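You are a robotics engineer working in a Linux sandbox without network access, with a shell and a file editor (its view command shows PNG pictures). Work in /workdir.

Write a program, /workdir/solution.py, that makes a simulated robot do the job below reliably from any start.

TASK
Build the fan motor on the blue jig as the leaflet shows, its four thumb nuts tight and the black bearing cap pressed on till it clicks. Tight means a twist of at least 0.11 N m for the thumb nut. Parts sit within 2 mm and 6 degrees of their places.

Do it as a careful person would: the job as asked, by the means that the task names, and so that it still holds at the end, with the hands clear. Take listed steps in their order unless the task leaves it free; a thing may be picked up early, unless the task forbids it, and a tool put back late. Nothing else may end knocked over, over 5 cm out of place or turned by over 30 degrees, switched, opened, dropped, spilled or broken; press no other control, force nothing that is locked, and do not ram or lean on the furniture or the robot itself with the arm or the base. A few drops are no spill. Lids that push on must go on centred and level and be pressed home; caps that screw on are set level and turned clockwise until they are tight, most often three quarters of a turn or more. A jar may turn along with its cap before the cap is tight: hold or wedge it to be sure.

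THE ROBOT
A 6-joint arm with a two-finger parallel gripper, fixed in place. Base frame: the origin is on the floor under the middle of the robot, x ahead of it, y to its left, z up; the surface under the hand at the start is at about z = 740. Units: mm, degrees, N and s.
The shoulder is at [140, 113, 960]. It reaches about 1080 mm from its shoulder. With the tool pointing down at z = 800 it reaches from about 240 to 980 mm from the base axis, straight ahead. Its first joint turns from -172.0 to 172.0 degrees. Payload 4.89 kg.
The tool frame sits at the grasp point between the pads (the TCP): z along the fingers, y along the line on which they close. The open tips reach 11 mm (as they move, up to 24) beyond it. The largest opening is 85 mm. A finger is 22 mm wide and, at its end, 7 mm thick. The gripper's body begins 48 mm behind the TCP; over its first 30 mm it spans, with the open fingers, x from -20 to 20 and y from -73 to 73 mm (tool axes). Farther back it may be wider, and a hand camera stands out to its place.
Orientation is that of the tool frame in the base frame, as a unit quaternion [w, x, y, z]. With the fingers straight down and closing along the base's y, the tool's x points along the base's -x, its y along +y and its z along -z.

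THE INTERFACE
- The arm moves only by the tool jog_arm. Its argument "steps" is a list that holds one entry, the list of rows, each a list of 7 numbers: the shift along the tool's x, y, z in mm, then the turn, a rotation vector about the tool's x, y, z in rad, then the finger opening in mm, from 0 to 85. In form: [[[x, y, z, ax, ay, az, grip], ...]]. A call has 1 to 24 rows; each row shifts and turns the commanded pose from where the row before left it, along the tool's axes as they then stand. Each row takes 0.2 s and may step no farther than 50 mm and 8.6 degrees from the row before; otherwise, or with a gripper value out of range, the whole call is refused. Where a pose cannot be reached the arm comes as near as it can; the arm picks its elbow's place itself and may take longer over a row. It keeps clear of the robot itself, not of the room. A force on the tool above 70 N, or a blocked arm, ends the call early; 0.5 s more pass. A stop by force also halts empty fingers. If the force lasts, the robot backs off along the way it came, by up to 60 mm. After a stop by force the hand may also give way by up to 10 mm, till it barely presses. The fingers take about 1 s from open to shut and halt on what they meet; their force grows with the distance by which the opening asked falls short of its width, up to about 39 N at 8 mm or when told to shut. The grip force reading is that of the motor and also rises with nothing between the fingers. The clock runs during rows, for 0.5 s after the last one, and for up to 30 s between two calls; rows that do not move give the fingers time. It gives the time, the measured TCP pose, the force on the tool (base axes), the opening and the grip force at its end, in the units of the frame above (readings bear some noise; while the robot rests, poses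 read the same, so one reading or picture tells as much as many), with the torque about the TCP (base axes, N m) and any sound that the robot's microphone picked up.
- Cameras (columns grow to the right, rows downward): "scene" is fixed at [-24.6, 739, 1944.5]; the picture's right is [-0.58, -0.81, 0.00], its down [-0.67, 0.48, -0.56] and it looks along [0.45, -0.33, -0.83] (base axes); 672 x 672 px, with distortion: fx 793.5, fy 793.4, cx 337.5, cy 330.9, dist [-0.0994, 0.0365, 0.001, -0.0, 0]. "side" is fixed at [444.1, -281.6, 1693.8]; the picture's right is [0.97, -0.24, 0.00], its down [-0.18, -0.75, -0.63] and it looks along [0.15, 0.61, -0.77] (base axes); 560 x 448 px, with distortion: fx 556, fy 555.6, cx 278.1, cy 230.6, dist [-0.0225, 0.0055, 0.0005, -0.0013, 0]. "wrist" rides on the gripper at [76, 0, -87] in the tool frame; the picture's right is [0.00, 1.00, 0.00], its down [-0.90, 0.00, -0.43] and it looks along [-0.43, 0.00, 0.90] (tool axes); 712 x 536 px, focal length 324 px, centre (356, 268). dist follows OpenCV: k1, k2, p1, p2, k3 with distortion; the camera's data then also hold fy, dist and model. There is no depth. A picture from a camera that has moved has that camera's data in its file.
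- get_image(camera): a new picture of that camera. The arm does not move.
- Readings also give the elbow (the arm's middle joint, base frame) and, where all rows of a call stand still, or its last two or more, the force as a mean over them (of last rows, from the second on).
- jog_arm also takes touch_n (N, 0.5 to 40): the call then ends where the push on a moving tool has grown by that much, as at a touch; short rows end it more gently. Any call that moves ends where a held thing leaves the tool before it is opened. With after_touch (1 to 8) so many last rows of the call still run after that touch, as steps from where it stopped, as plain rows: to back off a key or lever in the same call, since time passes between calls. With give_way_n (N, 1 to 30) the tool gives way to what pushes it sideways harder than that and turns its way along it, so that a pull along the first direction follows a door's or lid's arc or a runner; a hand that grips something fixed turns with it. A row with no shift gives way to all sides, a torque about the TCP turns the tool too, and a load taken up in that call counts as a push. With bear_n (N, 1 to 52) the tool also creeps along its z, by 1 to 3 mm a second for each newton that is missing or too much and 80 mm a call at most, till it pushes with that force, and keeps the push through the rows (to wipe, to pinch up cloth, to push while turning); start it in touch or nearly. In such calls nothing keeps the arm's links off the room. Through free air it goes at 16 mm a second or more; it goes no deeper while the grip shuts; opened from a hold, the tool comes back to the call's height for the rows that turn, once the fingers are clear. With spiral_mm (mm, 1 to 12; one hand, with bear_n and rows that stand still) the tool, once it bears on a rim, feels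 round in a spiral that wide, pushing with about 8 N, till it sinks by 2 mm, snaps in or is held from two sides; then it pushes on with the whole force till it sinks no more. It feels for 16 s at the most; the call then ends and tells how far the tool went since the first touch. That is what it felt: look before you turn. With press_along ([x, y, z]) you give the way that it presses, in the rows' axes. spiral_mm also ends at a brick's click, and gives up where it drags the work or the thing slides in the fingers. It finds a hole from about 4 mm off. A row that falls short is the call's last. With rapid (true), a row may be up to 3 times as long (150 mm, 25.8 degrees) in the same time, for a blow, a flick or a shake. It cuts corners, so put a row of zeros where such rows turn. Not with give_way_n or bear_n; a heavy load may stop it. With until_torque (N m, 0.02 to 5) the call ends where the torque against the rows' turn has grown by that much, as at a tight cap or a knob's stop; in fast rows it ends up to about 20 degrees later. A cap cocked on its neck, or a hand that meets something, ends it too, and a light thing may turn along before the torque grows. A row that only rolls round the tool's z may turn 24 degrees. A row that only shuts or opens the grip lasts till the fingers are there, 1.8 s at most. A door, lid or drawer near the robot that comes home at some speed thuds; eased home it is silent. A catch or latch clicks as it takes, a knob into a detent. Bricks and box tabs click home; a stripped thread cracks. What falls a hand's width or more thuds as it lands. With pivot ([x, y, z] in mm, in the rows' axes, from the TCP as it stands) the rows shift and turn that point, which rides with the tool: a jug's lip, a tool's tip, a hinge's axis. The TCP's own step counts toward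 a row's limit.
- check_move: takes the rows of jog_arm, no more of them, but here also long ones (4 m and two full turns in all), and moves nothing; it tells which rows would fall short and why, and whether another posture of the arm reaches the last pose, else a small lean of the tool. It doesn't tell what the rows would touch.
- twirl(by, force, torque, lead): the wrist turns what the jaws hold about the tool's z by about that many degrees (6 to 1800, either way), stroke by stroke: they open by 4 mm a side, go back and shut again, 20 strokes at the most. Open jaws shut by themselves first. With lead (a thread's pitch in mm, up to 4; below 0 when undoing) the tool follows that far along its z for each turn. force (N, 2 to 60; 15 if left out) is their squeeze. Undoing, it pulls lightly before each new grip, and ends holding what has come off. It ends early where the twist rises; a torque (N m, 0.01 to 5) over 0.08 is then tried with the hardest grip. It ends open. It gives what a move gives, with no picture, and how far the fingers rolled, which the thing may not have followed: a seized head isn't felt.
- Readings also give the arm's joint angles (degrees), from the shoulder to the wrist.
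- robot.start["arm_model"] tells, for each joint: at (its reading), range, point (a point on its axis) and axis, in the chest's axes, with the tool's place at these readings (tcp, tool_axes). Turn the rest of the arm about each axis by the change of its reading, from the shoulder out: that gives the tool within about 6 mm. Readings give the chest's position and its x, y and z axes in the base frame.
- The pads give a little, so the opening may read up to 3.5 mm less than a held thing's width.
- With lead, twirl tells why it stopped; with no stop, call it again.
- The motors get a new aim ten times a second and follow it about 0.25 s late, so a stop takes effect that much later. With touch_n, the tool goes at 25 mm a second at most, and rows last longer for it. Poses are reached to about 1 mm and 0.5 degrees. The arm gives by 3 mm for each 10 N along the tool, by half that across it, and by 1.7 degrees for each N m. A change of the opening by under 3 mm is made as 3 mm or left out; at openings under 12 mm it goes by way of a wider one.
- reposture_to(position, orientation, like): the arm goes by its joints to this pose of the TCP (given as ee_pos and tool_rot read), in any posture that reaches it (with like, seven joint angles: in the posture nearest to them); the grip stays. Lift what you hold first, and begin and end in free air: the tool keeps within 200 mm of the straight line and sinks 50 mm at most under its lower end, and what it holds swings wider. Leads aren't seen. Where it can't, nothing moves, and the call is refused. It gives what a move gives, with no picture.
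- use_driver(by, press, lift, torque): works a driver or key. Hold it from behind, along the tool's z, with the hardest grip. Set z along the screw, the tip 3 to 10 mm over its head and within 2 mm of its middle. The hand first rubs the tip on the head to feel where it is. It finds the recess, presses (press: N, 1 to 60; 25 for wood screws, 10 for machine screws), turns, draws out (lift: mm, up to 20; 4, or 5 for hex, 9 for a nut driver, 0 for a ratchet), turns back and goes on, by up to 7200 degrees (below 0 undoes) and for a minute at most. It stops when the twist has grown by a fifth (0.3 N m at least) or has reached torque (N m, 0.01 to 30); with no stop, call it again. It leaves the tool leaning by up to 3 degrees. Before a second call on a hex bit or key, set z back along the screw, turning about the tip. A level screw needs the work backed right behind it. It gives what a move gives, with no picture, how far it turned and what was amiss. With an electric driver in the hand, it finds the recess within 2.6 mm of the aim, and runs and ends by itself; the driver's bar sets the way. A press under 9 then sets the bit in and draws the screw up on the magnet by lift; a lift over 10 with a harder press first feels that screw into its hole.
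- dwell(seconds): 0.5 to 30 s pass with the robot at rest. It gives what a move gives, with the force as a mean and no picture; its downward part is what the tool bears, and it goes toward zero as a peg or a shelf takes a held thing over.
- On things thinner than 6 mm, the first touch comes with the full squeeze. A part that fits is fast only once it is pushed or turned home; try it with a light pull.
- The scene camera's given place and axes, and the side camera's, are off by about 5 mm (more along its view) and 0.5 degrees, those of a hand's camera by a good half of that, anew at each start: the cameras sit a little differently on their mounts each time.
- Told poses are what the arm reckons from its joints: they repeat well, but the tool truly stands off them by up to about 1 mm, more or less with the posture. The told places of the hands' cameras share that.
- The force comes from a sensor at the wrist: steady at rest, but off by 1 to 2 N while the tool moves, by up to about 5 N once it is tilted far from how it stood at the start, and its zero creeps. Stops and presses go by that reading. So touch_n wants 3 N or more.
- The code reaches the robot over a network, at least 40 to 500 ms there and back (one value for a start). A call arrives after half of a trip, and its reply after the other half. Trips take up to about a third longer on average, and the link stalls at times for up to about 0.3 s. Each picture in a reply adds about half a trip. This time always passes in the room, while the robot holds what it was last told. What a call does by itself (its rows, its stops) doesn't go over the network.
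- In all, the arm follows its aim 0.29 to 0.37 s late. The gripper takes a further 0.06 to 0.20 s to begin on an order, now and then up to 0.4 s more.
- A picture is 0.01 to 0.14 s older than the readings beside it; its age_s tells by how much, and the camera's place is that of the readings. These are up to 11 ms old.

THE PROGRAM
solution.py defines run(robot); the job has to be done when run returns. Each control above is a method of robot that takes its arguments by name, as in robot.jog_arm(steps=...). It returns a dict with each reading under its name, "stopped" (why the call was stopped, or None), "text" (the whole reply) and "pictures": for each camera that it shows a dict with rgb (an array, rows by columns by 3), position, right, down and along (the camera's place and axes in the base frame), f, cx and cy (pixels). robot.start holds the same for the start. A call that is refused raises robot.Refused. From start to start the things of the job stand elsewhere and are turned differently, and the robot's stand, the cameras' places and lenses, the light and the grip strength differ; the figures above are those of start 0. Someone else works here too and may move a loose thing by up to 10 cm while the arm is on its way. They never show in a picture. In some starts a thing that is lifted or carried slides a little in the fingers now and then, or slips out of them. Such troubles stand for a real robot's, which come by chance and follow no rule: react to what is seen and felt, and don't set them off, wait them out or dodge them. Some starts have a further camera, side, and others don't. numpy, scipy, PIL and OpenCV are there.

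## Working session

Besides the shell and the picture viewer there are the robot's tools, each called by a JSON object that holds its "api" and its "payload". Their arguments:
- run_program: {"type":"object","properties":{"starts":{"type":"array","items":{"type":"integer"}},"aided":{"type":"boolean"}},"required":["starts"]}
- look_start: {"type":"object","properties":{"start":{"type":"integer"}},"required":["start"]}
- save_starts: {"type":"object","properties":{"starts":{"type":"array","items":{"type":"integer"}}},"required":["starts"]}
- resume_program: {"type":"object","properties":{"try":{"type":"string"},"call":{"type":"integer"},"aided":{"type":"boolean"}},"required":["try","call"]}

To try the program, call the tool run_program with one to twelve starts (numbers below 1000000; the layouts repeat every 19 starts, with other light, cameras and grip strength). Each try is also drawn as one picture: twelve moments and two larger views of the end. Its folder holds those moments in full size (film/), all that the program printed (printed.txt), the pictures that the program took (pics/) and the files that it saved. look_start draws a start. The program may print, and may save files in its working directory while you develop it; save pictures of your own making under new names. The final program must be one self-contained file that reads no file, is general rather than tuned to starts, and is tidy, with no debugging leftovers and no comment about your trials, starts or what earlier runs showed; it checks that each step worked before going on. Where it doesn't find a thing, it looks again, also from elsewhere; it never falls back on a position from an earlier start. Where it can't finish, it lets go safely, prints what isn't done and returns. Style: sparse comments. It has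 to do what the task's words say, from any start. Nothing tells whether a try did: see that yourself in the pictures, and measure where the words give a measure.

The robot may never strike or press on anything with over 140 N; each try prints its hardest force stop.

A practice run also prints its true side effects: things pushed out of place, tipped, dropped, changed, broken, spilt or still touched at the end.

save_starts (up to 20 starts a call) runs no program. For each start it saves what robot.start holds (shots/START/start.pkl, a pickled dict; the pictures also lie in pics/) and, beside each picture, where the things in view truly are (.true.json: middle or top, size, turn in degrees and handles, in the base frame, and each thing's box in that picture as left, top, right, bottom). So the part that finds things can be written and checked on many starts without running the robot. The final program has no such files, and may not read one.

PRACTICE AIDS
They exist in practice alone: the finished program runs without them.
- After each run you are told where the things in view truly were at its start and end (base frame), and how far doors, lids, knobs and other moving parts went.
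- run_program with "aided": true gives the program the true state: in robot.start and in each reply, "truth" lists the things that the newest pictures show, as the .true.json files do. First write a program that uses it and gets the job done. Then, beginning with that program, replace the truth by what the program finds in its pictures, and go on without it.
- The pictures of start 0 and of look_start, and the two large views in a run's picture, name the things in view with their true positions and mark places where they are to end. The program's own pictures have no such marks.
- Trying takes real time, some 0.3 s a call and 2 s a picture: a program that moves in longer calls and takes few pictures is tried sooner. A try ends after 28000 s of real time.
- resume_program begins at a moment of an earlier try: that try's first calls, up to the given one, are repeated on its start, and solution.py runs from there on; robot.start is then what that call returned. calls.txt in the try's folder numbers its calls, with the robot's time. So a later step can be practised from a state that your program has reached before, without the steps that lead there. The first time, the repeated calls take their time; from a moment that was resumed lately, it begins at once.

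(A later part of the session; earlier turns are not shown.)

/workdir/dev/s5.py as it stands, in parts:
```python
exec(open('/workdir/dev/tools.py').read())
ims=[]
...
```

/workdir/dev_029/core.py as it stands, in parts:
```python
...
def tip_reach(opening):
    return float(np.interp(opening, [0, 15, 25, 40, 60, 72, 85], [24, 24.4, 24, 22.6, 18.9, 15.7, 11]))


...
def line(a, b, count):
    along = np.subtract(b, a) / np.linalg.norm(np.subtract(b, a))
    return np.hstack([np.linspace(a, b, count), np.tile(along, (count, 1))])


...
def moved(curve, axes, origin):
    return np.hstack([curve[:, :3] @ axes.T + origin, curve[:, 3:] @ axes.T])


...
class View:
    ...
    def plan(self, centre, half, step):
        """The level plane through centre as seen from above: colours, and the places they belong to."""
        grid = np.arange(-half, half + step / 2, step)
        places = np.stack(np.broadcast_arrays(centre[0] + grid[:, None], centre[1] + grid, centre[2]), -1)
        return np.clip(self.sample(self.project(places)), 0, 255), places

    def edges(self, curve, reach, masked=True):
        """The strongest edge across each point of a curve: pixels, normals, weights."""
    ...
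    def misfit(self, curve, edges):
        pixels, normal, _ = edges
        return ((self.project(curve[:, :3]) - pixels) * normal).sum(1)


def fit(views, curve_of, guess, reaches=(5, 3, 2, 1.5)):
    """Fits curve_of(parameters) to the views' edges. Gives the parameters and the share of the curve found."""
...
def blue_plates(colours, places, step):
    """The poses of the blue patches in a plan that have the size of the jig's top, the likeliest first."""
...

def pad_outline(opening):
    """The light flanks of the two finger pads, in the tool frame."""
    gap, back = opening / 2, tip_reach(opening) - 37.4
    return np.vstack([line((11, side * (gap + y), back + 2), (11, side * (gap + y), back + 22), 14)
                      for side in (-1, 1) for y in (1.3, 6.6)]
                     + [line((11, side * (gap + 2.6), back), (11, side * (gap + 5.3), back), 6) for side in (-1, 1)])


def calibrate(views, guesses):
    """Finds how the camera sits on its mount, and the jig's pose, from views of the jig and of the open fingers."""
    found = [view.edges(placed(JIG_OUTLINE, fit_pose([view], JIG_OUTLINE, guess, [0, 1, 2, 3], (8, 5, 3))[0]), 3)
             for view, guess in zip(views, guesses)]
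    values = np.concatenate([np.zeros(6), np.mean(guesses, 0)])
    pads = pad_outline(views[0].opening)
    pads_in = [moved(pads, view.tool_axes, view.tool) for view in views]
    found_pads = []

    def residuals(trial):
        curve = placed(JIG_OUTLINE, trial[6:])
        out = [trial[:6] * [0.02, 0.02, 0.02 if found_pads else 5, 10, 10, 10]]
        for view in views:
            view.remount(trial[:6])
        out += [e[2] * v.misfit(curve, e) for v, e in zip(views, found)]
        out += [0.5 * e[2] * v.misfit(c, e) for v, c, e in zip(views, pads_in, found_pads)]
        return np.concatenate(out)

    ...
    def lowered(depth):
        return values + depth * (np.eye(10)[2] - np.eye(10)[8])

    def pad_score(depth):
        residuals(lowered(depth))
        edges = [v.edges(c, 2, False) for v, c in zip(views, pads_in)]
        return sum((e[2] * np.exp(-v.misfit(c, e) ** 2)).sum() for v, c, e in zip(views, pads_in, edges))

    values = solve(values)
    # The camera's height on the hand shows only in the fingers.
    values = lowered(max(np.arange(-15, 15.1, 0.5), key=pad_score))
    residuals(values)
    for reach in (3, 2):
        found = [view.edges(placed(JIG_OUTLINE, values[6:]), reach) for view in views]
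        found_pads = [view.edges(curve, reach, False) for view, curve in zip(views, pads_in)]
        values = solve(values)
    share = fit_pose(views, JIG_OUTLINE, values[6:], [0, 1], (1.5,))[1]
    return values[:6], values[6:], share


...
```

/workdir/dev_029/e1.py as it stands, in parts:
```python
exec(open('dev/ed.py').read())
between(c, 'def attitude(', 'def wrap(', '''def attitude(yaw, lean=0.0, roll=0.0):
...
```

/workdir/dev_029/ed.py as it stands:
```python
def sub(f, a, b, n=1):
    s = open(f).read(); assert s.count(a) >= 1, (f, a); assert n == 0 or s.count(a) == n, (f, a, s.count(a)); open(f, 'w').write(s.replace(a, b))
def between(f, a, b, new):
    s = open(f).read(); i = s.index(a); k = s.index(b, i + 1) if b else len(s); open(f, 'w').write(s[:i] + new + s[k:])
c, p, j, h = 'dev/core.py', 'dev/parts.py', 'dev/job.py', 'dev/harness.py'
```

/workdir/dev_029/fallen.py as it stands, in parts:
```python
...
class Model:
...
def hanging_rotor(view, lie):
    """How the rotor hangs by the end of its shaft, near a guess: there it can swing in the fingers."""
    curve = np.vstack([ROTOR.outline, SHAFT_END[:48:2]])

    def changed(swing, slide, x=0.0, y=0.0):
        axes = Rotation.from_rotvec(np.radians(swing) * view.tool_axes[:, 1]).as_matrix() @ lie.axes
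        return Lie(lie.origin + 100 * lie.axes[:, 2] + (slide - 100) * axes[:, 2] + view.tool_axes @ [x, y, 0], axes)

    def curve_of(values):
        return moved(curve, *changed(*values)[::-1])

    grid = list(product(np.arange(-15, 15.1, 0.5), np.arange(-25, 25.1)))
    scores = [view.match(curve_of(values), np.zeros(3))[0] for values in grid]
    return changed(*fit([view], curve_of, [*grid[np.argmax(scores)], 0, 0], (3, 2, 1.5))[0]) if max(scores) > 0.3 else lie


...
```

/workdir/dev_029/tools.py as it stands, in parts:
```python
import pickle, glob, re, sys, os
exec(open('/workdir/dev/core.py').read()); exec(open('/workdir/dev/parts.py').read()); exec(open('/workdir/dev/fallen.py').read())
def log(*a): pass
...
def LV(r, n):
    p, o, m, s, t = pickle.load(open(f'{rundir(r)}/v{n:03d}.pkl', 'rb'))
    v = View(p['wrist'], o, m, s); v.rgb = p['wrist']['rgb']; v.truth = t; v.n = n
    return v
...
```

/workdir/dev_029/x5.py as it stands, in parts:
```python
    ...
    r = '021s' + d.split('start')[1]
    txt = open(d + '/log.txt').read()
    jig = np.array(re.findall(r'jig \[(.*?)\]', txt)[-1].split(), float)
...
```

View /workdir/m.png

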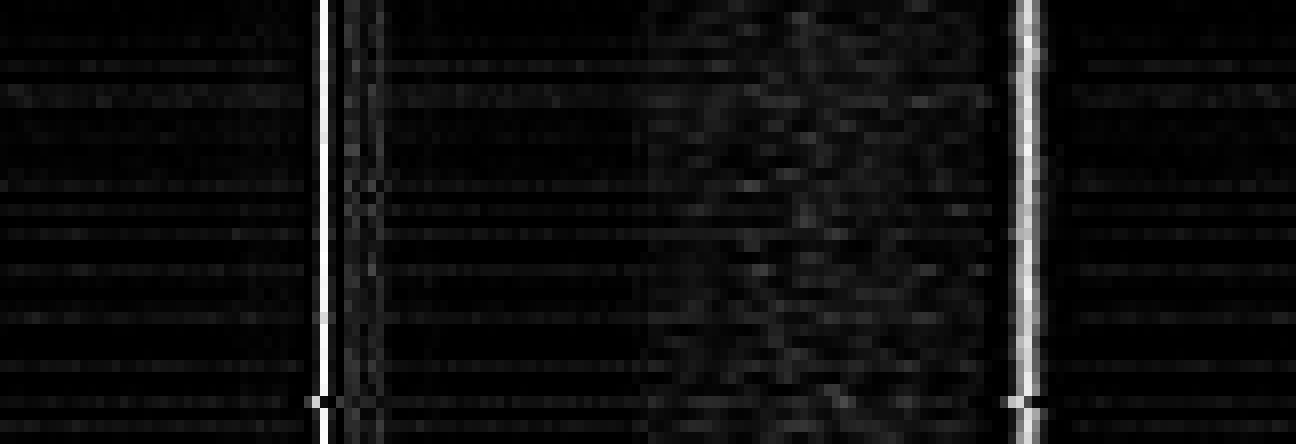

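```bash
cd /workdir; cat > /tmp/e.py <<'E'
exec(open('dev/ed.py').read())
f='dev/fallen.py'
between(c, "def pad_outline(", "def calibrate(", '''def pad_edges(opening):
    """The sides, the back ends and the front ends of the finger pads' light flanks, in the tool frame."""
    gap, back = opening / 2, tip_reach(opening) - 37.4
    sides = np.vstack([line((11, side * (gap + y), back + 2), (11, side * (gap + y), back + 22), 14)
                       for side in (-1, 1) for y in (1.3, 6.6)])
    ends = [np.vstack([line((11, side * (gap + 2.6), z), (11, side * (gap + 5.3), z), 6) for side in (-1, 1)])
            for z in (back, back + 30)]
    return sides, *ends


''')
sub(c, '''    pads = pad_outline(views[0].opening)
    pads_in = [moved(pads, view.tool_axes, view.tool) for view in views]
''', '''    sides, backs, fronts = pad_edges(views[0].opening)
    pads, ends = ([moved(np.vstack([backs, more]), v.tool_axes, v.tool) for v in views] for more in (sides, fronts))
''')
sub(c, "zip(views, pads_in, found_pads)", "zip(views, pads, found_pads)")
sub(c, "for view, curve in zip(views, pads_in)]", "for view, curve in zip(views, pads)]")
sub(c, '''        edges = [v.edges(c, 2, False) for v, c in zip(views, pads_in)]
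        return sum((e[2] * np.exp(-v.misfit(c, e) ** 2)).sum() for v, c, e in zip(views, pads_in, edges))
''', '''        edges = [v.edges(c, 3, False) for v, c in zip(views, ends)]
        return sum((e[2] * np.exp(-v.misfit(c, e) ** 2 / 3)).sum() for v, c, e in zip(views, ends, edges))
''')
sub(c, "np.arange(-15, 15.1, 0.5), key=pad_score", "np.arange(-18, 18.1, 0.25), key=pad_score")
sub(f, '''    return changed(*fit([view], curve_of, [*grid[np.argmax(scores)], 0, 0], (3, 2, 1.5))[0]) if max(scores) > 0.3 else lie
''', '''    if max(scores) < 0.3:
        return lie
    return changed(*fit([view], curve_of, [*grid[np.argmax(scores)], 0, 0], (3, 2, 1.5))[0])
''')
E
python3 /tmp/e.py; cat > dev/s9.py <<'E'
src=open('/workdir/dev/core.py').read().replace("    values = lowered(max(", "    global CURVE; CURVE = np.array([pad_score(d) for d in np.arange(-18, 18.1, 0.25)]) / 120\n    values = lowered(max(")
exec(open('/workdir/dev/tools.py').read()); exec(src)
from multiprocessing import Pool
seen={}
for d in sorted(glob.glob('runs/02[5-9]_start*')+glob.glob('runs/030_start*')):
    l=open(d+'/log.txt').readline()
    if 'mount' in l: seen[d.split('start')[1]]=(d[5:].replace('_start','s'),[int(n) for n in re.findall(r'<(\d+)>',l)][-5:], l)
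def one(a):
    r,ns,l=a
    j=np.array(re.search(r'jig \[([^\]]*)\]',l).group(1).split(),float); guess=np.array([j[0],j[1],757.7,0]); gs=[]
    views=[LV(r,n) for n in ns]
    for v in views:
        guess=(blue_plates(*v.plan(guess,150,1.0),1.0)+[guess])[0]; gs.append(guess)
    m,jig,share=calibrate(views,gs)
    k=CURVE.argmax(); rest=np.delete(CURVE,range(max(k-7,0),min(k+8,len(CURVE))))
    return r,jig[2],j[2],CURVE.max(),rest.max(),share
with Pool(4) as p: R=p.map(one,list(seen.values()))
for i,n in enumerate(('new z','old z','peak','second','share')): print(n,np.round([r[i+1]-757.5*(i<2) for r in R],2))
E
OMP_NUM_THREADS=1 python3 dev/s9.py
```

```text
new z [ 0.03  4.51 -0.04  0.26 -0.29  3.17  0.31  4.18  0.04 -0.12  4.03  4.79  4.89 -0.3  -0.38 -0.24 -0.02  0.09  0.16 -1.23  0.18 -0.51  1.09 -0.01  0.04  0.15  4.33 -0.3   4.36  0.11  0.02 -0.12 -0.16
  4.8   0.1   4.29  0.12]
old z [ 0.03  0.22 -0.04  0.26 -0.29 -0.34  0.31  0.02  0.05 -0.12  0.    0.28  0.47 -0.3  -0.38 -0.24 -0.02  0.09  0.16 -1.23  0.18 -0.51  1.09 -0.01  0.04  0.15 -0.15 -0.3   0.86  0.11  0.02 -0.12 -0.16
 12.26  0.1   0.28  0.12]
peak [0.49 0.47 0.49 0.51 0.49 0.53 0.48 0.5  0.52 0.47 0.49 0.45 0.5  0.48 0.51 0.52 0.46 0.51 0.48 0.5  0.46 0.47 0.54 0.5  0.48 0.5  0.49 0.48 0.49 0.46 0.51 0.48 0.48 0.54 0.49 0.52 0.51]
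second [0.42 0.46 0.46 0.49 0.47 0.49 0.46 0.48 0.51 0.45 0.46 0.44 0.49 0.44 0.47 0.49 0.43 0.47 0.45 0.44 0.46 0.45 0.49 0.49 0.48 0.47 0.46 0.43 0.48 0.43 0.46 0.47 0.47 0.48 0.45 0.51 0.47]
share [0.98 0.88 0.83 0.95 0.9  0.96 0.88 0.9  0.88 0.95 0.87 0.86 0.87 0.87 0.86 0.95 0.93 0.85 0.75 0.86 0.93 0.96 0.9  0.91 0.89 0.93 0.84 0.96 0.89 0.82 0.86 0.83 0.9  0.97 0.88 0.89 0.69]
```

```bash
cd /workdir; sed -i 's/for z in (back, back + 30)\]/for z in (back, back + 33.9)]/' dev/core.py; OMP_NUM_THREADS=1 python3 dev/s9.py
```

```text
new z [ 0.03  0.22 -0.04  0.26 -0.29 -0.34  0.31  0.02  0.04 -0.12 -0.    0.28  0.47 -0.3  -0.38 -0.24 -0.02  0.09  0.16 -1.23  0.18 -0.51  1.09 -0.01  0.04  0.15 -0.16 -0.3   0.86  0.11  0.02 -0.12 -0.16
  0.59  0.1   0.28  0.12]
old z [ 0.03  0.22 -0.04  0.26 -0.29 -0.34  0.31  0.02  0.05 -0.12  0.    0.28  0.47 -0.3  -0.38 -0.24 -0.02  0.09  0.16 -1.23  0.18 -0.51  1.09 -0.01  0.04  0.15 -0.15 -0.3   0.86  0.11  0.02 -0.12 -0.16
 12.26  0.1   0.28  0.12]
peak [0.89 0.92 0.9  0.97 0.94 0.94 0.91 0.9  0.93 0.9  0.92 0.85 0.97 0.9  0.93 0.93 0.88 0.91 0.9  0.88 0.91 0.89 0.92 0.96 0.95 0.93 0.86 0.89 0.93 0.87 0.9  0.94 0.94 0.92 0.93 0.93 0.93]
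second [0.1  0.12 0.17 0.12 0.13 0.17 0.08 0.15 0.17 0.12 0.13 0.14 0.15 0.13 0.16 0.18 0.13 0.17 0.18 0.18 0.1  0.12 0.2  0.11 0.12 0.13 0.17 0.13 0.13 0.11 0.17 0.15 0.13 0.19 0.15 0.19 0.15]
share [0.98 0.88 0.83 0.95 0.9  0.96 0.88 0.9  0.88 0.95 0.87 0.86 0.86 0.87 0.86 0.95 0.93 0.85 0.75 0.86 0.93 0.96 0.9  0.91 0.89 0.93 0.85 0.96 0.89 0.82 0.86 0.83 0.9  0.97 0.88 0.9  0.69]
```

```bash
cd /workdir; f(){ awk "/--- step $2 /,/--- step $(($2+1)) /" runs/030_start$1/log.txt | grep -v -E "stock|carry at|free place|jig stands|motor \[|twist|strokes" | sed 's/  */ /g;s/\[np.*//' | cut -c1-135; }; f 121 1 | head -60; f 115 10 | head -12; f 114 9 | head -12
```

```text
--- step 1 call 42 t 70.6
<44> jig [-0.13 -0.27 0. 0. ] 0.88 
felt oil ring above [751.14 480.64 743.89 0. ] 1.0 [true [751.0, 481.0] foot -13.6 yaw -82.0 tilt 0]
<49> down [-0. -0. 0.] 36 [0.3 0.31 0. 0. ] 0.96 
<51> gripped 21.3 0.9 [-0.38 -0.4 30.22] 0.65
 go stop stopped in row 3: the held thing left the tool; the commanded pose is [ 8.56 101.06 -1.21]
<53> in hand 7.75 0.02 18.8 [true [751.0, 480.0] foot -13.6 yaw -78.0 tilt 0]
 LOST [750.4 472.6 803.9] [true [751.0, 480.0] foot -13.6 yaw -78.0 tilt 0]
<57> changes part
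<59> changes motor
 lies 1 0.44 [752.34 255.53 778.88] [0.99 0.03 0.14] [true [751.0, 480.0] foot -13.6 yaw -78.0 tilt 0]
<61> changes tray 1
 lies 1 0.66 [729.93 250.27 767.7 ] [-0.04 0.85 0.53] [true [751.0, 480.0] foot -13.6 yaw -78.0 tilt 0]
<63><65><67> lies 3 0.58 [729.71 247.58 762.28] [-0.03 -0.04 1. ] [true [751.0, 480.0] foot -13.6 yaw -78.0 tilt 0]
 lies 1 0.72 [729.03 268.54 794.39] [-0.01 0.54 0.84] [true [751.0, 480.0] foot -13.6 yaw -78.0 tilt 0]
<69><71><73> lies 3 0.57 [730.37 246.89 762.56] [-0.01 -0.01 1. ] [true [751.0, 480.0] foot -13.6 yaw -78.0 tilt 0]
 lies 1 0.72 [728.98 268.89 794.71] [0. 0.54 0.84] [true [751.0, 480.0] foot -13.6 yaw -78.0 tilt 0]
<75><77><79> lies 3 0.56 [731.17 247.37 764.08] [-0.27 0.15 0.95] [true [751.0, 480.0] foot -13.6 yaw -78.0 tilt 0]
 lies 1 0.69 [729.26 258.33 778.07] [0.04 0.48 0.87] [true [751.0, 480.0] foot -13.6 yaw -78.0 tilt 0]
<81><83><85> lies 3 0.59 [730.41 246.74 763.86] [-0.11 0. 0.99] [true [751.0, 480.0] foot -13.6 yaw -78.0 tilt 0]
 lies 1 0.69 [729.94 257.49 777.21] [-0.15 0.6 0.79] [true [751.0, 480.0] foot -13.6 yaw -78.0 tilt 0]
<87><89><91> lies 3 0.57 [729.56 247.25 762.47] [ 0.01 -0.02 1. ] [true [751.0, 480.0] foot -13.6 yaw -78.0 tilt 0]
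 lies 1 0.68 [729.62 259.46 780.22] [-0.16 0.59 0.79] [true [751.0, 480.0] foot -13.6 yaw -78.0 tilt 0]
<93><95><97> lies 3 0.57 [730.23 247.26 763.78] [-0.11 0.05 0.99] [true [751.0, 480.0] foot -13.6 yaw -78.0 tilt 0]
 lies 1 0.31 [737.8 228.66 776.93] [ 0.02 -0.77 0.63] [true [751.0, 480.0] foot -13.6 yaw -78.0 tilt 0]
 lies 1 0.09 [736.66 283.08 772.92] [ 0.03 -0.86 0.51] [true [751.0, 480.0] foot -13.6 yaw -78.0 tilt 0]
 lies 1 0.63 [716.83 207.46 779.27] [-1. -0. 0.01] [true [751.0, 480.0] foot -13.6 yaw -78.0 tilt 0]
<99><101><103> lies 3 0.09 [696.14 232.29 774.19] [0.99 0.03 0.13] [true [751.0, 480.0] foot -13.6 yaw -78.0 tilt 0]
 lies 1 0.63 [716.78 203.85 774.88] [-1. -0. 0.02] [true [751.0, 480.0] foot -13.6 yaw -78.0 tilt 0]
<105><107><109> lies 3 -0.01 [695.72 230.06 779.17] [0.99 0.01 0.12] [true [751.0, 480.0] foot -13.6 yaw -78.0 tilt 0]
 lies 1 0.12 [740.72 209.6 753.56] [ 0.01 -0.77 0.64] [true [751.0, 480.0] foot -13.6 yaw -78.0 tilt 0]
 lies 1 0.15 [686.9 269.87 790.95] [-0.99 -0.02 0.16] [true [751.0, 480.0] foot -13.6 yaw -78.0 tilt 0]
 lies 1 0.72 [728.98 271.62 798.61] [-0.02 0.54 0.84] [true [751.0, 480.0] foot -13.6 yaw -78.0 tilt 0]
<111><113><115> lies 3 0.57 [730.56 247.09 763.51] [-0.14 0.09 0.99] [true [751.0, 480.0] foot -13.6 yaw -78.0 tilt 0]
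 lies 1 0.62 [716.69 200.15 770.3 ] [-1. -0. 0.01] [true [751.0, 480.0] foot -13.6 yaw -78.0 tilt 0]
 lies 1 0.1 [740.75 210.2 754.41] [ 0. -0.77 0.63] [true [751.0, 480.0] foot -13.6 yaw -78.0 tilt 0]
 lies 1 0.72 [729.12 268.85 794.74] [0. 0.53 0.85] [true [751.0, 480.0] foot -13.6 yaw -78.0 tilt 0]
<117><119><121> lies 3 0.57 [729.76 248.12 763.59] [-0. 0.01 1. ] [true [751.0, 480.0] foot -13.6 yaw -78.0 tilt 0]
 lies 1 0.64 [716.73 202.14 772.9 ] [-1. 0. 0.01] [true [751.0, 480.0] foot -13.6 yaw -78.0 tilt 0]
<123><125><127> lies 3 -0.06 [695.65 229.42 779.1 ] [0.99 0.03 0.13] [true [751.0, 480.0] foot -13.6 yaw -78.0 tilt 0]
 lies 1 0.64 [716.73 201.69 772.56] [-1. -0. 0.01] [true [751.0, 480.0] foot -13.6 yaw -78.0 tilt 0]
<129><131><133> lies 3 0.01 [694.4 232.36 786.98] [0.99 0.02 0.14] [true [751.0, 480.0] foot -13.6 yaw -78.0 tilt 0]
 lies 1 0.29 [751.23 176.45 769.45] [ 0.03 -0.72 0.69] [true [751.0, 480.0] foot -13.6 yaw -78.0 tilt 0]
 lies 1 0.58 [769.48 247.2 793.31] [0.97 0.02 0.26] [true [751.0, 480.0] foot -13.6 yaw -78.0 tilt 0]
 lies 1 0.57 [716.59 190.79 760.33] [-1. -0.01 0.02] [true [751.0, 480.0] foot -13.6 yaw -78.0 tilt 0]
 lies 1 0.72 [728.94 271. 798.05] [-0.01 0.54 0.84] [true [751.0, 480.0] foot -13.6 yaw -78.0 tilt 0]
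<135><137><139> lies 3 0.56 [730.86 247.29 764.9 ] [-0.21 0.2 0.96] [true [751.0, 480.0] foot -13.6 yaw -78.0 tilt 0]
 lies 1 0.56 [755.65 221.7 756.03] [ 0.68 -0.55 0.49] [true [751.0, 480.0] foot -13.6 yaw -78.0 tilt 0]
 lies 1 0.3 [774.96 242.58 774.98] [0.96 0. 0.26] [true [751.0, 480.0] foot -13.6 yaw -78.0 tilt 0]
 lies 1 0.12 [742.12 281.44 769.6 ] [ 0.04 -0.86 0.51] [true [751.0, 480.0] foot -13.6 yaw -78.0 tilt 0]
 lies 1 0.09 [688.13 253.69 795.76] [-0.99 -0.03 0.16] [true [751.0, 480.0] foot -13.6 yaw -78.0 tilt 0]
 lies 1 0.11 [816.25 433.26 754. ] [0.92 0.11 0.38] [true [751.0, 480.0] foot -13.6 yaw -78.0 tilt 0]
 lies 1 0.63 [716.75 200.87 771.47] [-1. -0. 0.01] [true [751.0, 480.0] foot -13.6 yaw -78.0 tilt 0]
<141><143><145> lies 3 -0.14 [695.95 228.48 776.06] [0.99 0.03 0.12] [true [751.0, 480.0] foot -13.6 yaw -78.0 tilt 0]
 lies 1 0.07 [752.11 356.09 763.65] [ 0.12 -0.95 0.28] [true [751.0, 480.0] foot -13.6 yaw -78.0 tilt 0]
 lies 1 0.03 [757.59 342.61 758.76] [ 0.12 -0.95 0.28] [true [751.0, 480.0] foot -13.6 yaw -78.0 tilt 0]
<147> changes trays between
 lies 1 0.16 [766.12 236.96 771.44] [0.77 0.04 0.64] [true [751.0, 480.0] foot -13.6 yaw -78.0 tilt 0]
 lies 1 0.62 [707.28 247.19 799.82] [-0.52 0.02 0.85] [true [751.0, 480.0] foot -13.6 yaw -78.0 tilt 0]
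<149><151><153> lies 3 0.16 [695.07 240.98 777.82] [0.99 0.02 0.16] [true [751.0, 480.0] foot -13.6 yaw -78.0 tilt 0]
--- step 10 call 309 t 533.6
<311> jig [-0.15 -0.02 0. -0.06] 0.89 
thumb nut above [624.05 -41.81 743.84 0. ] 0.97 [true [624.0, -42.0] foot -13.5 yaw -90.0 tilt 0]
<316> down [-0. -0. 0.] 32.5 [-1.98 1.86 0. 0. ] 0.06 
<321> jig [ 0.31 -0.19 0. 0.01] 0.84 
thumb nut above [616.67 24.76 743.84 0. ] 0.97 [true [617.0, 24.0] foot -13.5 yaw -92.0 tilt 0]
<326> down [-0. -0. 0.] 32.5 [ 0.11 -0.09 0. 0. ] 0.75 
<328> gripped 18.9 32.0 [ 0.03 -0.04 31.77] 0.6
<330> in hand -0.25 0.63 18.9 [true [670.0, 150.0] foot 17.5 yaw -92.0 tilt 0]
<332> in hand 0.25 0.75 18.9 [true [696.0, 242.0] foot 123.5 yaw -1.0 tilt 0]
 start [ 0.4 0.52 -0.11]
 lowered [0.4 0.42 0.19] [-0.4 -1.3 1.1]
--- step 9 call 297 t 505.3
<299> jig [-0.19 -0.26 0. -0.01] 0.89 
thumb nut above [640. 57.82 743.92 0. ] 0.98 [true [640.0, 58.0] foot -13.6 yaw -90.0 tilt 0]
<304> down [-0. -0. 0.] 32.5 [-2.53 2.74 0. 0. ] 0.07 
<309> jig [ 0.08 -0. 0. -0.01] 0.9 
thumb nut above [562.68 93.21 743.92 0. ] 0.98 [true [563.0, 93.0] foot -13.6 yaw -80.0 tilt 0]
<314> down [-30. -0. 0.] 32.5 [-0.01 0.17 0. 0. ] 0.81 
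<316> gripped 18.8 26.9 [ 0.17 -0. 31.75] 0.68
<318> in hand -0.25 0.58 18.8 [true [624.0, 249.0] foot 17.4 yaw -80.0 tilt 0]
<320> in hand 0.25 0.83 18.8 [true [693.0, 388.0] foot 123.4 yaw 41.0 tilt 0]
 start [-0.43 0.2 0.03]
 lowered [0.17 0.1 0.03] [-0.3 -0.1 0.2]
```

```bash
cd /workdir && ls && ls dev && wc -l dev/*.py && cat mk.sh && cat dev/ed.py
```

```text
cam.py
dev
dev_019
dev_021
dev_024
dev_029
final.py
lib.py
m.png
m004.npy
m2.png
mk.sh
pics
runs
shots
solution.py
start0
t1.py
t10.py
t11.py
t2.py
t3.py
t4.py
t5.py
t6.py
t7.py
t8.py
t9.py
vis.py
cl.py
core.py
drops.py
e1.py
e2.py
e3.py
e4.py
ed.py
fallen.py
final.py
finder.py
harness.py
job.py
lg.sh
main.py
neg.py
odd.py
parts.py
poses.pkl
quick.py
s1.py
s2.py
s3.py
s4.py
s5.py
s6.py
s7.py
s8.py
s9.py
stage1.py
tools.py
x1.py
x2.py
x3.py
x4.py
x5.py
x6.py
x7.py
    14 dev/cl.py
   462 dev/core.py
    35 dev/drops.py
    80 dev/e1.py
    30 dev/e2.py
   168 dev/e3.py
    14 dev/e4.py
     5 dev/ed.py
   248 dev/fallen.py
     8 dev/final.py
   124 dev/finder.py
    65 dev/harness.py
   628 dev/job.py
    17 dev/main.py
     6 dev/neg.py
     9 dev/odd.py
   199 dev/parts.py
     7 dev/quick.py
    16 dev/s1.py
    28 dev/s2.py
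    17 dev/s3.py
    11 dev/s4.py
     7 dev/s5.py
    14 dev/s6.py
    14 dev/s7.py
    26 dev/s8.py
    18 dev/s9.py
    37 dev/stage1.py
    26 dev/tools.py
     5 dev/x1.py
    19 dev/x2.py
    14 dev/x3.py
     5 dev/x4.py
    30 dev/x5.py
    20 dev/x6.py
     9 dev/x7.py
  2435 total
#!/bin/bash
# usage: mk.sh RESUME STOP [extra.py]
cd /workdir
{ cat dev/core.py dev/parts.py dev/fallen.py dev/job.py dev/harness.py; echo "RESUME = $1"; echo "STOP = $2"; if [ -n "$3" ]; then cat $3; else echo "def EXTRA(job): pass"; fi; } > solution.py
python3 -c "import ast;ast.parse(open('solution.py').read())"
def sub(f, a, b, n=1):
    s = open(f).read(); assert s.count(a) >= 1, (f, a); assert n == 0 or s.count(a) == n, (f, a, s.count(a)); open(f, 'w').write(s.replace(a, b))
def between(f, a, b, new):
    s = open(f).read(); i = s.index(a); k = s.index(b, i + 1) if b else len(s); open(f, 'w').write(s[:i] + new + s[k:])
c, p, j, h = 'dev/core.py', 'dev/parts.py', 'dev/job.py', 'dev/harness.py'
```

```bash
cd /workdir && cat dev/fallen.py
```

```text
# ---------------------------------------------------------------- parts that have fallen

def rims(*rings):
    return np.vstack([circle(radius, z, count=int(8 + 2.5 * radius)) for radius, z in rings])


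def square_rims(*levels):
    centres = [turn(90 * i)[:2, :2].sum(1) * (SQUARE - CORNER) for i in range(4)]
    corners = [circle(CORNER, 0, centre, 16)[4 * i:4 * i + 5] for i, centre in enumerate(centres)]
    outline = np.vstack([rectangle(SQUARE, SQUARE, 0, CORNER + 2, 17), *corners])
    return np.vstack([moved(outline, np.eye(3), z * UP) for z in levels])


def vents(*levels):
    return np.vstack([holes(20, 3.1, z, 8, 0) for z in levels])


def corner_rims(*rings):
    return np.vstack([holes(STUD * np.sqrt(2), radius, z, 4, 45) for radius, z in rings])


def posts(radius, bottom, top):
    return [Drum(radius, bottom, top, 0, place) for place in product((-STUD, STUD), repeat=2)]


# A drum as wide as SQUARE is a square with rounded corners. waist: the level at which a lying part is gripped.
Drum = namedtuple('Drum', 'radius bottom top bore place', defaults=[0, (0, 0)])
Shape = namedtuple('Shape', 'waist drums edges')
SHAPES = {
    REAR: Shape(8.5, [Drum(SQUARE, 0, 3), Drum(SQUARE, 0, 15, 26), *posts(6, 15, 21), *posts(2, 21, 65)],
                [square_rims(0, 15), rims((26, 15)), vents(0, 3), corner_rims((6, 21), (1, 65))]),
    STATOR: Shape(18, [Drum(SQUARE, 7, 29, 18.5), Drum(25.5, 0, 36, 19.5)],
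                  [square_rims(7, 29), rims((25, 1), (25, 35), (20, 0), (20, 36)), corner_rims((2.2, 7), (2.2, 29))]),
    FRONT: Shape(10, [Drum(SQUARE, 6, 15, 26), Drum(SQUARE, 12, 15), Drum(13.5, 15, 21, 11), *posts(6, 0, 6)],
                 [square_rims(6, 15), rims((26, 6), (13.5, 21), (11, 21), (4, 12)), vents(12, 15),
                  corner_rims((6, 0), (2.1, 0), (2.1, 15))]),
    ROTOR: Shape(80, [Drum(3.75, 0, 108), Drum(17.3, 19, 38)], [rims((17.3, 19), (17.3, 38), (3.5, 0), (3.5, 108))]),
    FELT: Shape(6, [Drum(11, 0, 12, 7.2)], [rims((11, 0), (11, 12), (7.2, 0), (7.2, 12))]),
    BUSH: Shape(13, [Drum(7, 0, 12, 4), Drum(9, 12, 18, 4)], [rims((7, 0), (9, 12), (9, 18), (4.1, 0), (4.1, 18))]),
    SLEEVE: Shape(5, [Drum(7.5, 0, 10, 4)], [rims((7.5, 0), (7.5, 10), (4, 0), (4, 10))]),
    NUT: Shape(7, [Drum(5, 0, 5.3), Drum(9.25, 5.3, 14)], [rims((5, 0), (9.25, 5.3), (9.25, 14), (2.2, 0), (2.2, 14))]),
    CAP: Shape(10.5, [Drum(16.1, 0, 21, 13.7), Drum(16.1, 19, 21, 4.4)],
               [rims((16.1, 0), (16.1, 21), (13.7, 0), (4.4, 21), (4.4, 19))])}
REVERSIBLE = (STATOR, FELT, SLEEVE)

Lie = namedtuple('Lie', 'origin axes')
Grasp = namedtuple('Grasp', 'merit place axes width opening lean turns_left')


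def hull_of(part):
    return np.vstack(SHAPES[part].edges)[:, :3]


def middle_of(part, lie):
    return lie.origin + part.height / 2 * lie.axes[:, 2]


def core_of(drum):
    return SQUARE - CORNER if drum.radius == SQUARE else 0


class Model:
    """The edges that a part shows from each side, about its middle."""

    def __init__(self, part):
        self.shape, self.middle = SHAPES[part], part.height / 2 * UP
        self.hull = hull_of(part)[::2] - self.middle
        self.face = circle(*part.face, count=10)[:, :3] - self.middle - 2 * UP
        self.size = np.linalg.norm(self.hull, axis=1).max()
        x, y, z = np.ogrid[-32:32:0.5, -32:32:0.5, -2:part.height + 2:0.5]
        self.solid = np.zeros((x.size, y.size, z.size), bool)
        for drum in self.shape.drums:
            dx, dy, core = np.abs(x - drum.place[0]), np.abs(y - drum.place[1]), core_of(drum)
            inside = np.hypot(np.maximum(dx - core, 0), np.maximum(dy - core, 0)) < drum.radius - core - 0.4
            wall = inside & (np.hypot(dx, dy) >= 1.05 * drum.bore)
            self.solid |= wall & (z > drum.bottom + 0.3) & (z < drum.top - 0.3)
        eyes = [self.middle + 200 * attitude(heading, tilt)[:, 2]
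                for tilt in range(175, 0, -10) for heading in range(-175, 180, 10)]
        curves, lengths = zip(*map(self.seen_from, eyes))
        self.curves = np.float32([moved(curve, np.eye(3), -self.middle) for curve in curves])
        self.weights = np.sqrt(lengths / np.mean(lengths))

    def seen_from(self, eye, count=120):
        """The edges and flanks that show from an eye, as count points, and their length as seen."""
        curves = list(self.shape.edges)
        for drum, side in product(self.shape.drums, (90, -90)):
            xy = np.array(drum.place)
            for _ in range(2):
                out = turn(side)[:2, :2] @ (eye[:2] - xy) / np.linalg.norm(eye[:2] - xy)
                xy = drum.place + core_of(drum) * np.sign(out) + (drum.radius - core_of(drum)) * out
            points = int((drum.top - drum.bottom) / 2.5) + 1
            curves.append(line(at(xy, drum.bottom + 0.7), at(xy, drum.top - 0.7), points))
        curve = np.vstack(curves)
        ways = (eye - curve[:, :3]) / np.linalg.norm(eye - curve[:, :3], axis=1, keepdims=True)
        rays = curve[:, None, :3] + np.arange(0.7, 2 * self.size, 1.2)[:, None] * ways[:, None]
        cells = np.rint(2 * rays + [64, 64, 4]).astype(int)
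        hidden = self.solid.take(np.ravel_multi_index(cells.T, self.solid.shape, mode='clip')).any(0)
        lengths = np.cumsum(np.linalg.norm(np.cross(curve[:, 3:], ways), axis=1) * ~hidden)
        return curve[np.searchsorted(lengths, (np.arange(count) + 0.5) / count * lengths[-1])], lengths[-1]

    def agreement(self, view, grain, middles, axes, stride):
        """How well the grain of a view runs along the part's edges, for each of many poses."""
        x, y, z = np.einsum('ni,nij->jn', view.eye - middles, axes)
        tilt, heading = np.degrees([np.arctan2(np.hypot(x, y), z), np.arctan2(y, x)])
        side = (tilt // 10 % 18 * 36 + (heading + 180) // 10 % 36).astype(int)
        curves = self.curves[side, ::stride]
        to_camera = np.float32(view.axes @ axes).transpose(0, 2, 1)
        points = curves[..., :3] @ to_camera + np.float32((middles - view.eye) @ view.axes.T)[:, None]
        tangents = curves[..., 3:] @ to_camera
        flat = points[..., :2] / np.maximum(points[..., 2:], 1)
        dx, dy = np.moveaxis(tangents[..., :2] - flat * tangents[..., 2:], -1, 0)
        found = cv2.remap(grain, flat * np.float32(view.focal) + np.float32(view.centre), None, cv2.INTER_LINEAR)
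        agreement = (found[..., 0] * (dy * dy - dx * dx) - found[..., 1] * 2 * dx * dy) / (dx * dx + dy * dy + 1e-6)
        return agreement.mean(1) * self.weights[side]


model_of = lru_cache(None)(Model)


def search_reach(size):
    return 12 + size / 2


def likeliest_lie(views, part, place, perch, others):
    """How a part lies near a place on the floor or up to perch above it, and how well that matches.

    Random poses climb to better matches, in ever sharper pictures. They keep out of the others (middle, radius).
    """
    model, random = model_of(part), np.random.default_rng(0)
    axes = Rotation.from_quat(random.normal(size=(32000, 4))).as_matrix()
    middles = place + random.uniform([-1, -1, 0], 1, (len(axes), 3)) * [*[search_reach(model.size)] * 2, perch]
    middles[:, 2] -= (axes[:, 2] @ model.hull.T).min(1)
    masks = [np.float32(coloured(part, view.image)) for view in views]
    spread = 2 + model.size / 10

    def rated(middles, axes):
        edges = np.mean([model.agreement(view, grain, middles, axes, stride) for view, grain in zip(views, grains)], 0)
        faces = middles[:, None] + model.face @ axes.transpose(0, 2, 1)
        colour = np.mean([view.sample(view.project(faces), mask) for view, mask in zip(views, masks)], (0, 2))
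        sunk = place[2] - 3 - middles[:, 2] - (axes[:, 2] @ model.hull.T).min(1)
        taken = (np.linalg.norm(middles[:, None] - others[:, :3], axis=2) < others[:, 3]).any(1)
        level = np.maximum(0.2 - np.linalg.norm(axes[:, :2, 2], axis=1), 0)
        return edges + level / 5 - np.maximum(0.5 - colour, 0) - np.maximum(sunk, 0) / 50 - taken

    for keep, tries, stride in ((1200, 24, 3), (600, 30, 3), (300, 40, 2), (150, 50, 2), (60, 80, 1), (30, 100, 1)):
        blur = float(max(0.6 * spread * views[0].focal / np.linalg.norm(views[0].eye - place), 0.3))
        grains = [grain_of(cv2.GaussianBlur(view.image, (0, 0), blur) * (1 + blur ** 2 / 2) ** 0.5) for view in views]
        best = np.argsort(-rated(middles, axes))[:keep]
        middles, axes = middles[best], axes[best]
        for _ in range(4):
            steps = random.normal(size=(keep * tries, 6)) * random.uniform(0.2, 1, (keep * tries, 1)) * spread
            steps[::tries] = 0
            middles = np.repeat(middles, tries, 0) + steps[:, :3]
            axes = Rotation.from_rotvec(steps[:, 3:] * 1.5 / model.size).as_matrix() @ np.repeat(axes, tries, 0)
            scores = rated(middles, axes)
            best = scores.reshape(keep, tries).argmax(1) + np.arange(keep) * tries
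            middles, axes, scores = middles[best], axes[best], scores[best]
        spread = 0.15 + spread / 2
    middle, axes = middles[scores.argmax()], axes[scores.argmax()]
    # Something long and straight, like a tray's rim, matches just as well a little farther along.
    beside = rated(middle + circle(0.8 * model.size, 0, count=240)[:, :3], np.tile(axes, (240, 1, 1))).max()
    if part in REVERSIBLE and axes[2, 2] < 0:
        axes = axes * [1, -1, -1]
    return Lie(middle - axes @ model.middle, axes), min(scores.max(), 4 * (scores.max() - beside))


def hanging_rotor(view, lie):
    """How the rotor hangs by the end of its shaft, near a guess: there it can swing in the fingers."""
    curve = np.vstack([ROTOR.outline, SHAFT_END[:48:2]])

    def changed(swing, slide, x=0.0, y=0.0):
        axes = Rotation.from_rotvec(np.radians(swing) * view.tool_axes[:, 1]).as_matrix() @ lie.axes
        return Lie(lie.origin + 100 * lie.axes[:, 2] + (slide - 100) * axes[:, 2] + view.tool_axes @ [x, y, 0], axes)

    def curve_of(values):
        return moved(curve, *changed(*values)[::-1])

    grid = list(product(np.arange(-15, 15.1, 0.5), np.arange(-25, 25.1)))
    scores = [view.match(curve_of(values), np.zeros(3))[0] for values in grid]
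    if max(scores) < 0.3:
        return lie
    return changed(*fit([view], curve_of, [*grid[np.argmax(scores)], 0, 0], (3, 2, 1.5))[0])


def ground_plan(view, z):
    colours, places = view.plan(at(view.eye - 60 * view.tool_axes[:, 0], z), 280, 1.5)
    return np.uint8(colours * view.shows(places)[..., None]), places


def changed_places(before, after, places, size):
    """The places where a later plan of the same ground shows new edges, the most marked first."""
    both = cv2.erode(np.minimum(before, after).max(-1), np.ones((5, 5))) > 0
    before, after = np.float32(before), np.float32(after)
    before *= np.median((after[both] + 1) / (before[both] + 1), 0)
    low, high = (function(before, np.ones((3, 3))) for function in (cv2.erode, cv2.dilate))
    change = both & (np.maximum(low - after, after - high).max(-1) > 10 + before.max(-1) / 12)
    density = cv2.GaussianBlur(change * np.linalg.norm(grain_of(after), axis=2), (0, 0), size / 3)
    for _ in range(30):
        place = places.reshape(-1, 3)[density.argmax()]
        if density.max() > 0.025:
            yield place[:2]
        density[np.linalg.norm(places - place, axis=2) < search_reach(size)] = 0


def closing_lines(part, lie):
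    """The ways in which the fingers can close on a part: the middle, direction and length of each line."""
    top = lie.axes[:, 2]
    waists = [(SHAPES[part].waist, part.width)] + [(68, part.width), (94, part.width)] * (part is ROTOR)
    if part is BUSH and top[2] < -0.9:
        waists = [(1.5, 14)]  # standing on its flange, it is taken by its stem
    if is_square(part):
        ways = lie.axes.T[:2]
    elif abs(top[2]) > 0.95:
        ways = [np.cross(top, turn(yaw)[:, 0]) for yaw in range(0, 180, 15)]
    else:
        ways = [np.cross(top, UP)]
    lines = [(lie.origin + level * top, way, width) for level, width in waists for way in ways]
    if not is_square(part) and part is not ROTOR:
        lines.append((middle_of(part, lie), top, part.height))
    return [(middle, side * way / np.linalg.norm(way), width)
            for middle, way, width in lines for side in (1, -1) if abs(way[2]) < 0.72]


def righting_grasps(part, lie, obstacles):
    """Grasps of a fallen part, each with the lean at which the hand then sets it down as near upright as it can."""
    hull = hull_of(part) @ lie.axes.T + lie.origin
    steepest = -85 if part is ROTOR else -60
    for (middle, closing, width), lean in product(closing_lines(part, lie), (30, 15, 0, -15)):
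        yaw, roll = np.degrees([np.arctan2(-closing[0], closing[1]), np.arcsin(closing[2])])
        tool = attitude(yaw, lean, roll)
        top = lie.axes[:, 2] @ tool
        rests = [(abs(wrap(rest, 180 if part in REVERSIBLE else 360)) / 90,
                  rest - np.degrees(np.arctan2(top[0], -top[2]))) for rest in range(-270, 271, 90)]
        turns_left, last = min(rest for rest in rests if steepest - 8 < rest[1] < 35) if abs(top[1]) < 0.5 else (1.5, 0)
        up = attitude(0, max(last, steepest))[2]
        for slide, margin, lift in product((0, -4, 4, -7, 7), (11, 7, 4, 2.5), (0, 3, 6)):
            lowest = middle[2] + slide * tool[2, 0] - 11 * abs(tool[2, 0]) - (width / 2 + margin + 7) * abs(tool[2, 1])
            depth = min(6, (lowest - hull[:, 2].min() - 1.5) / -tool[2, 2]) - lift
            tips = middle + slide * tool[:, 0] + depth * tool[:, 2]
            place = tips - tip_reach(width) * tool[:, 2]
            if -135 < yaw < 170 and width + 2 * margin <= 85 and depth > -2 and reaches(place + 50 * UP, tool):
                room = min(clearance(place, tool, width + 2 * margin, obstacles), margin - 2)
                drop = max(((hull - tips) @ tool @ up).min() + 11 * abs(up[0]), 0)
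                merit = min(room / 2, 3 * room) + 1.5 * min(depth, 4) - 12 * turns_left - drop / 2
                merit -= abs(slide) / 4 + abs(last) / 30 + abs(yaw) / 200
                yield Grasp(merit, place, tool, width, width + 2 * margin, max(last, steepest), turns_left)
```

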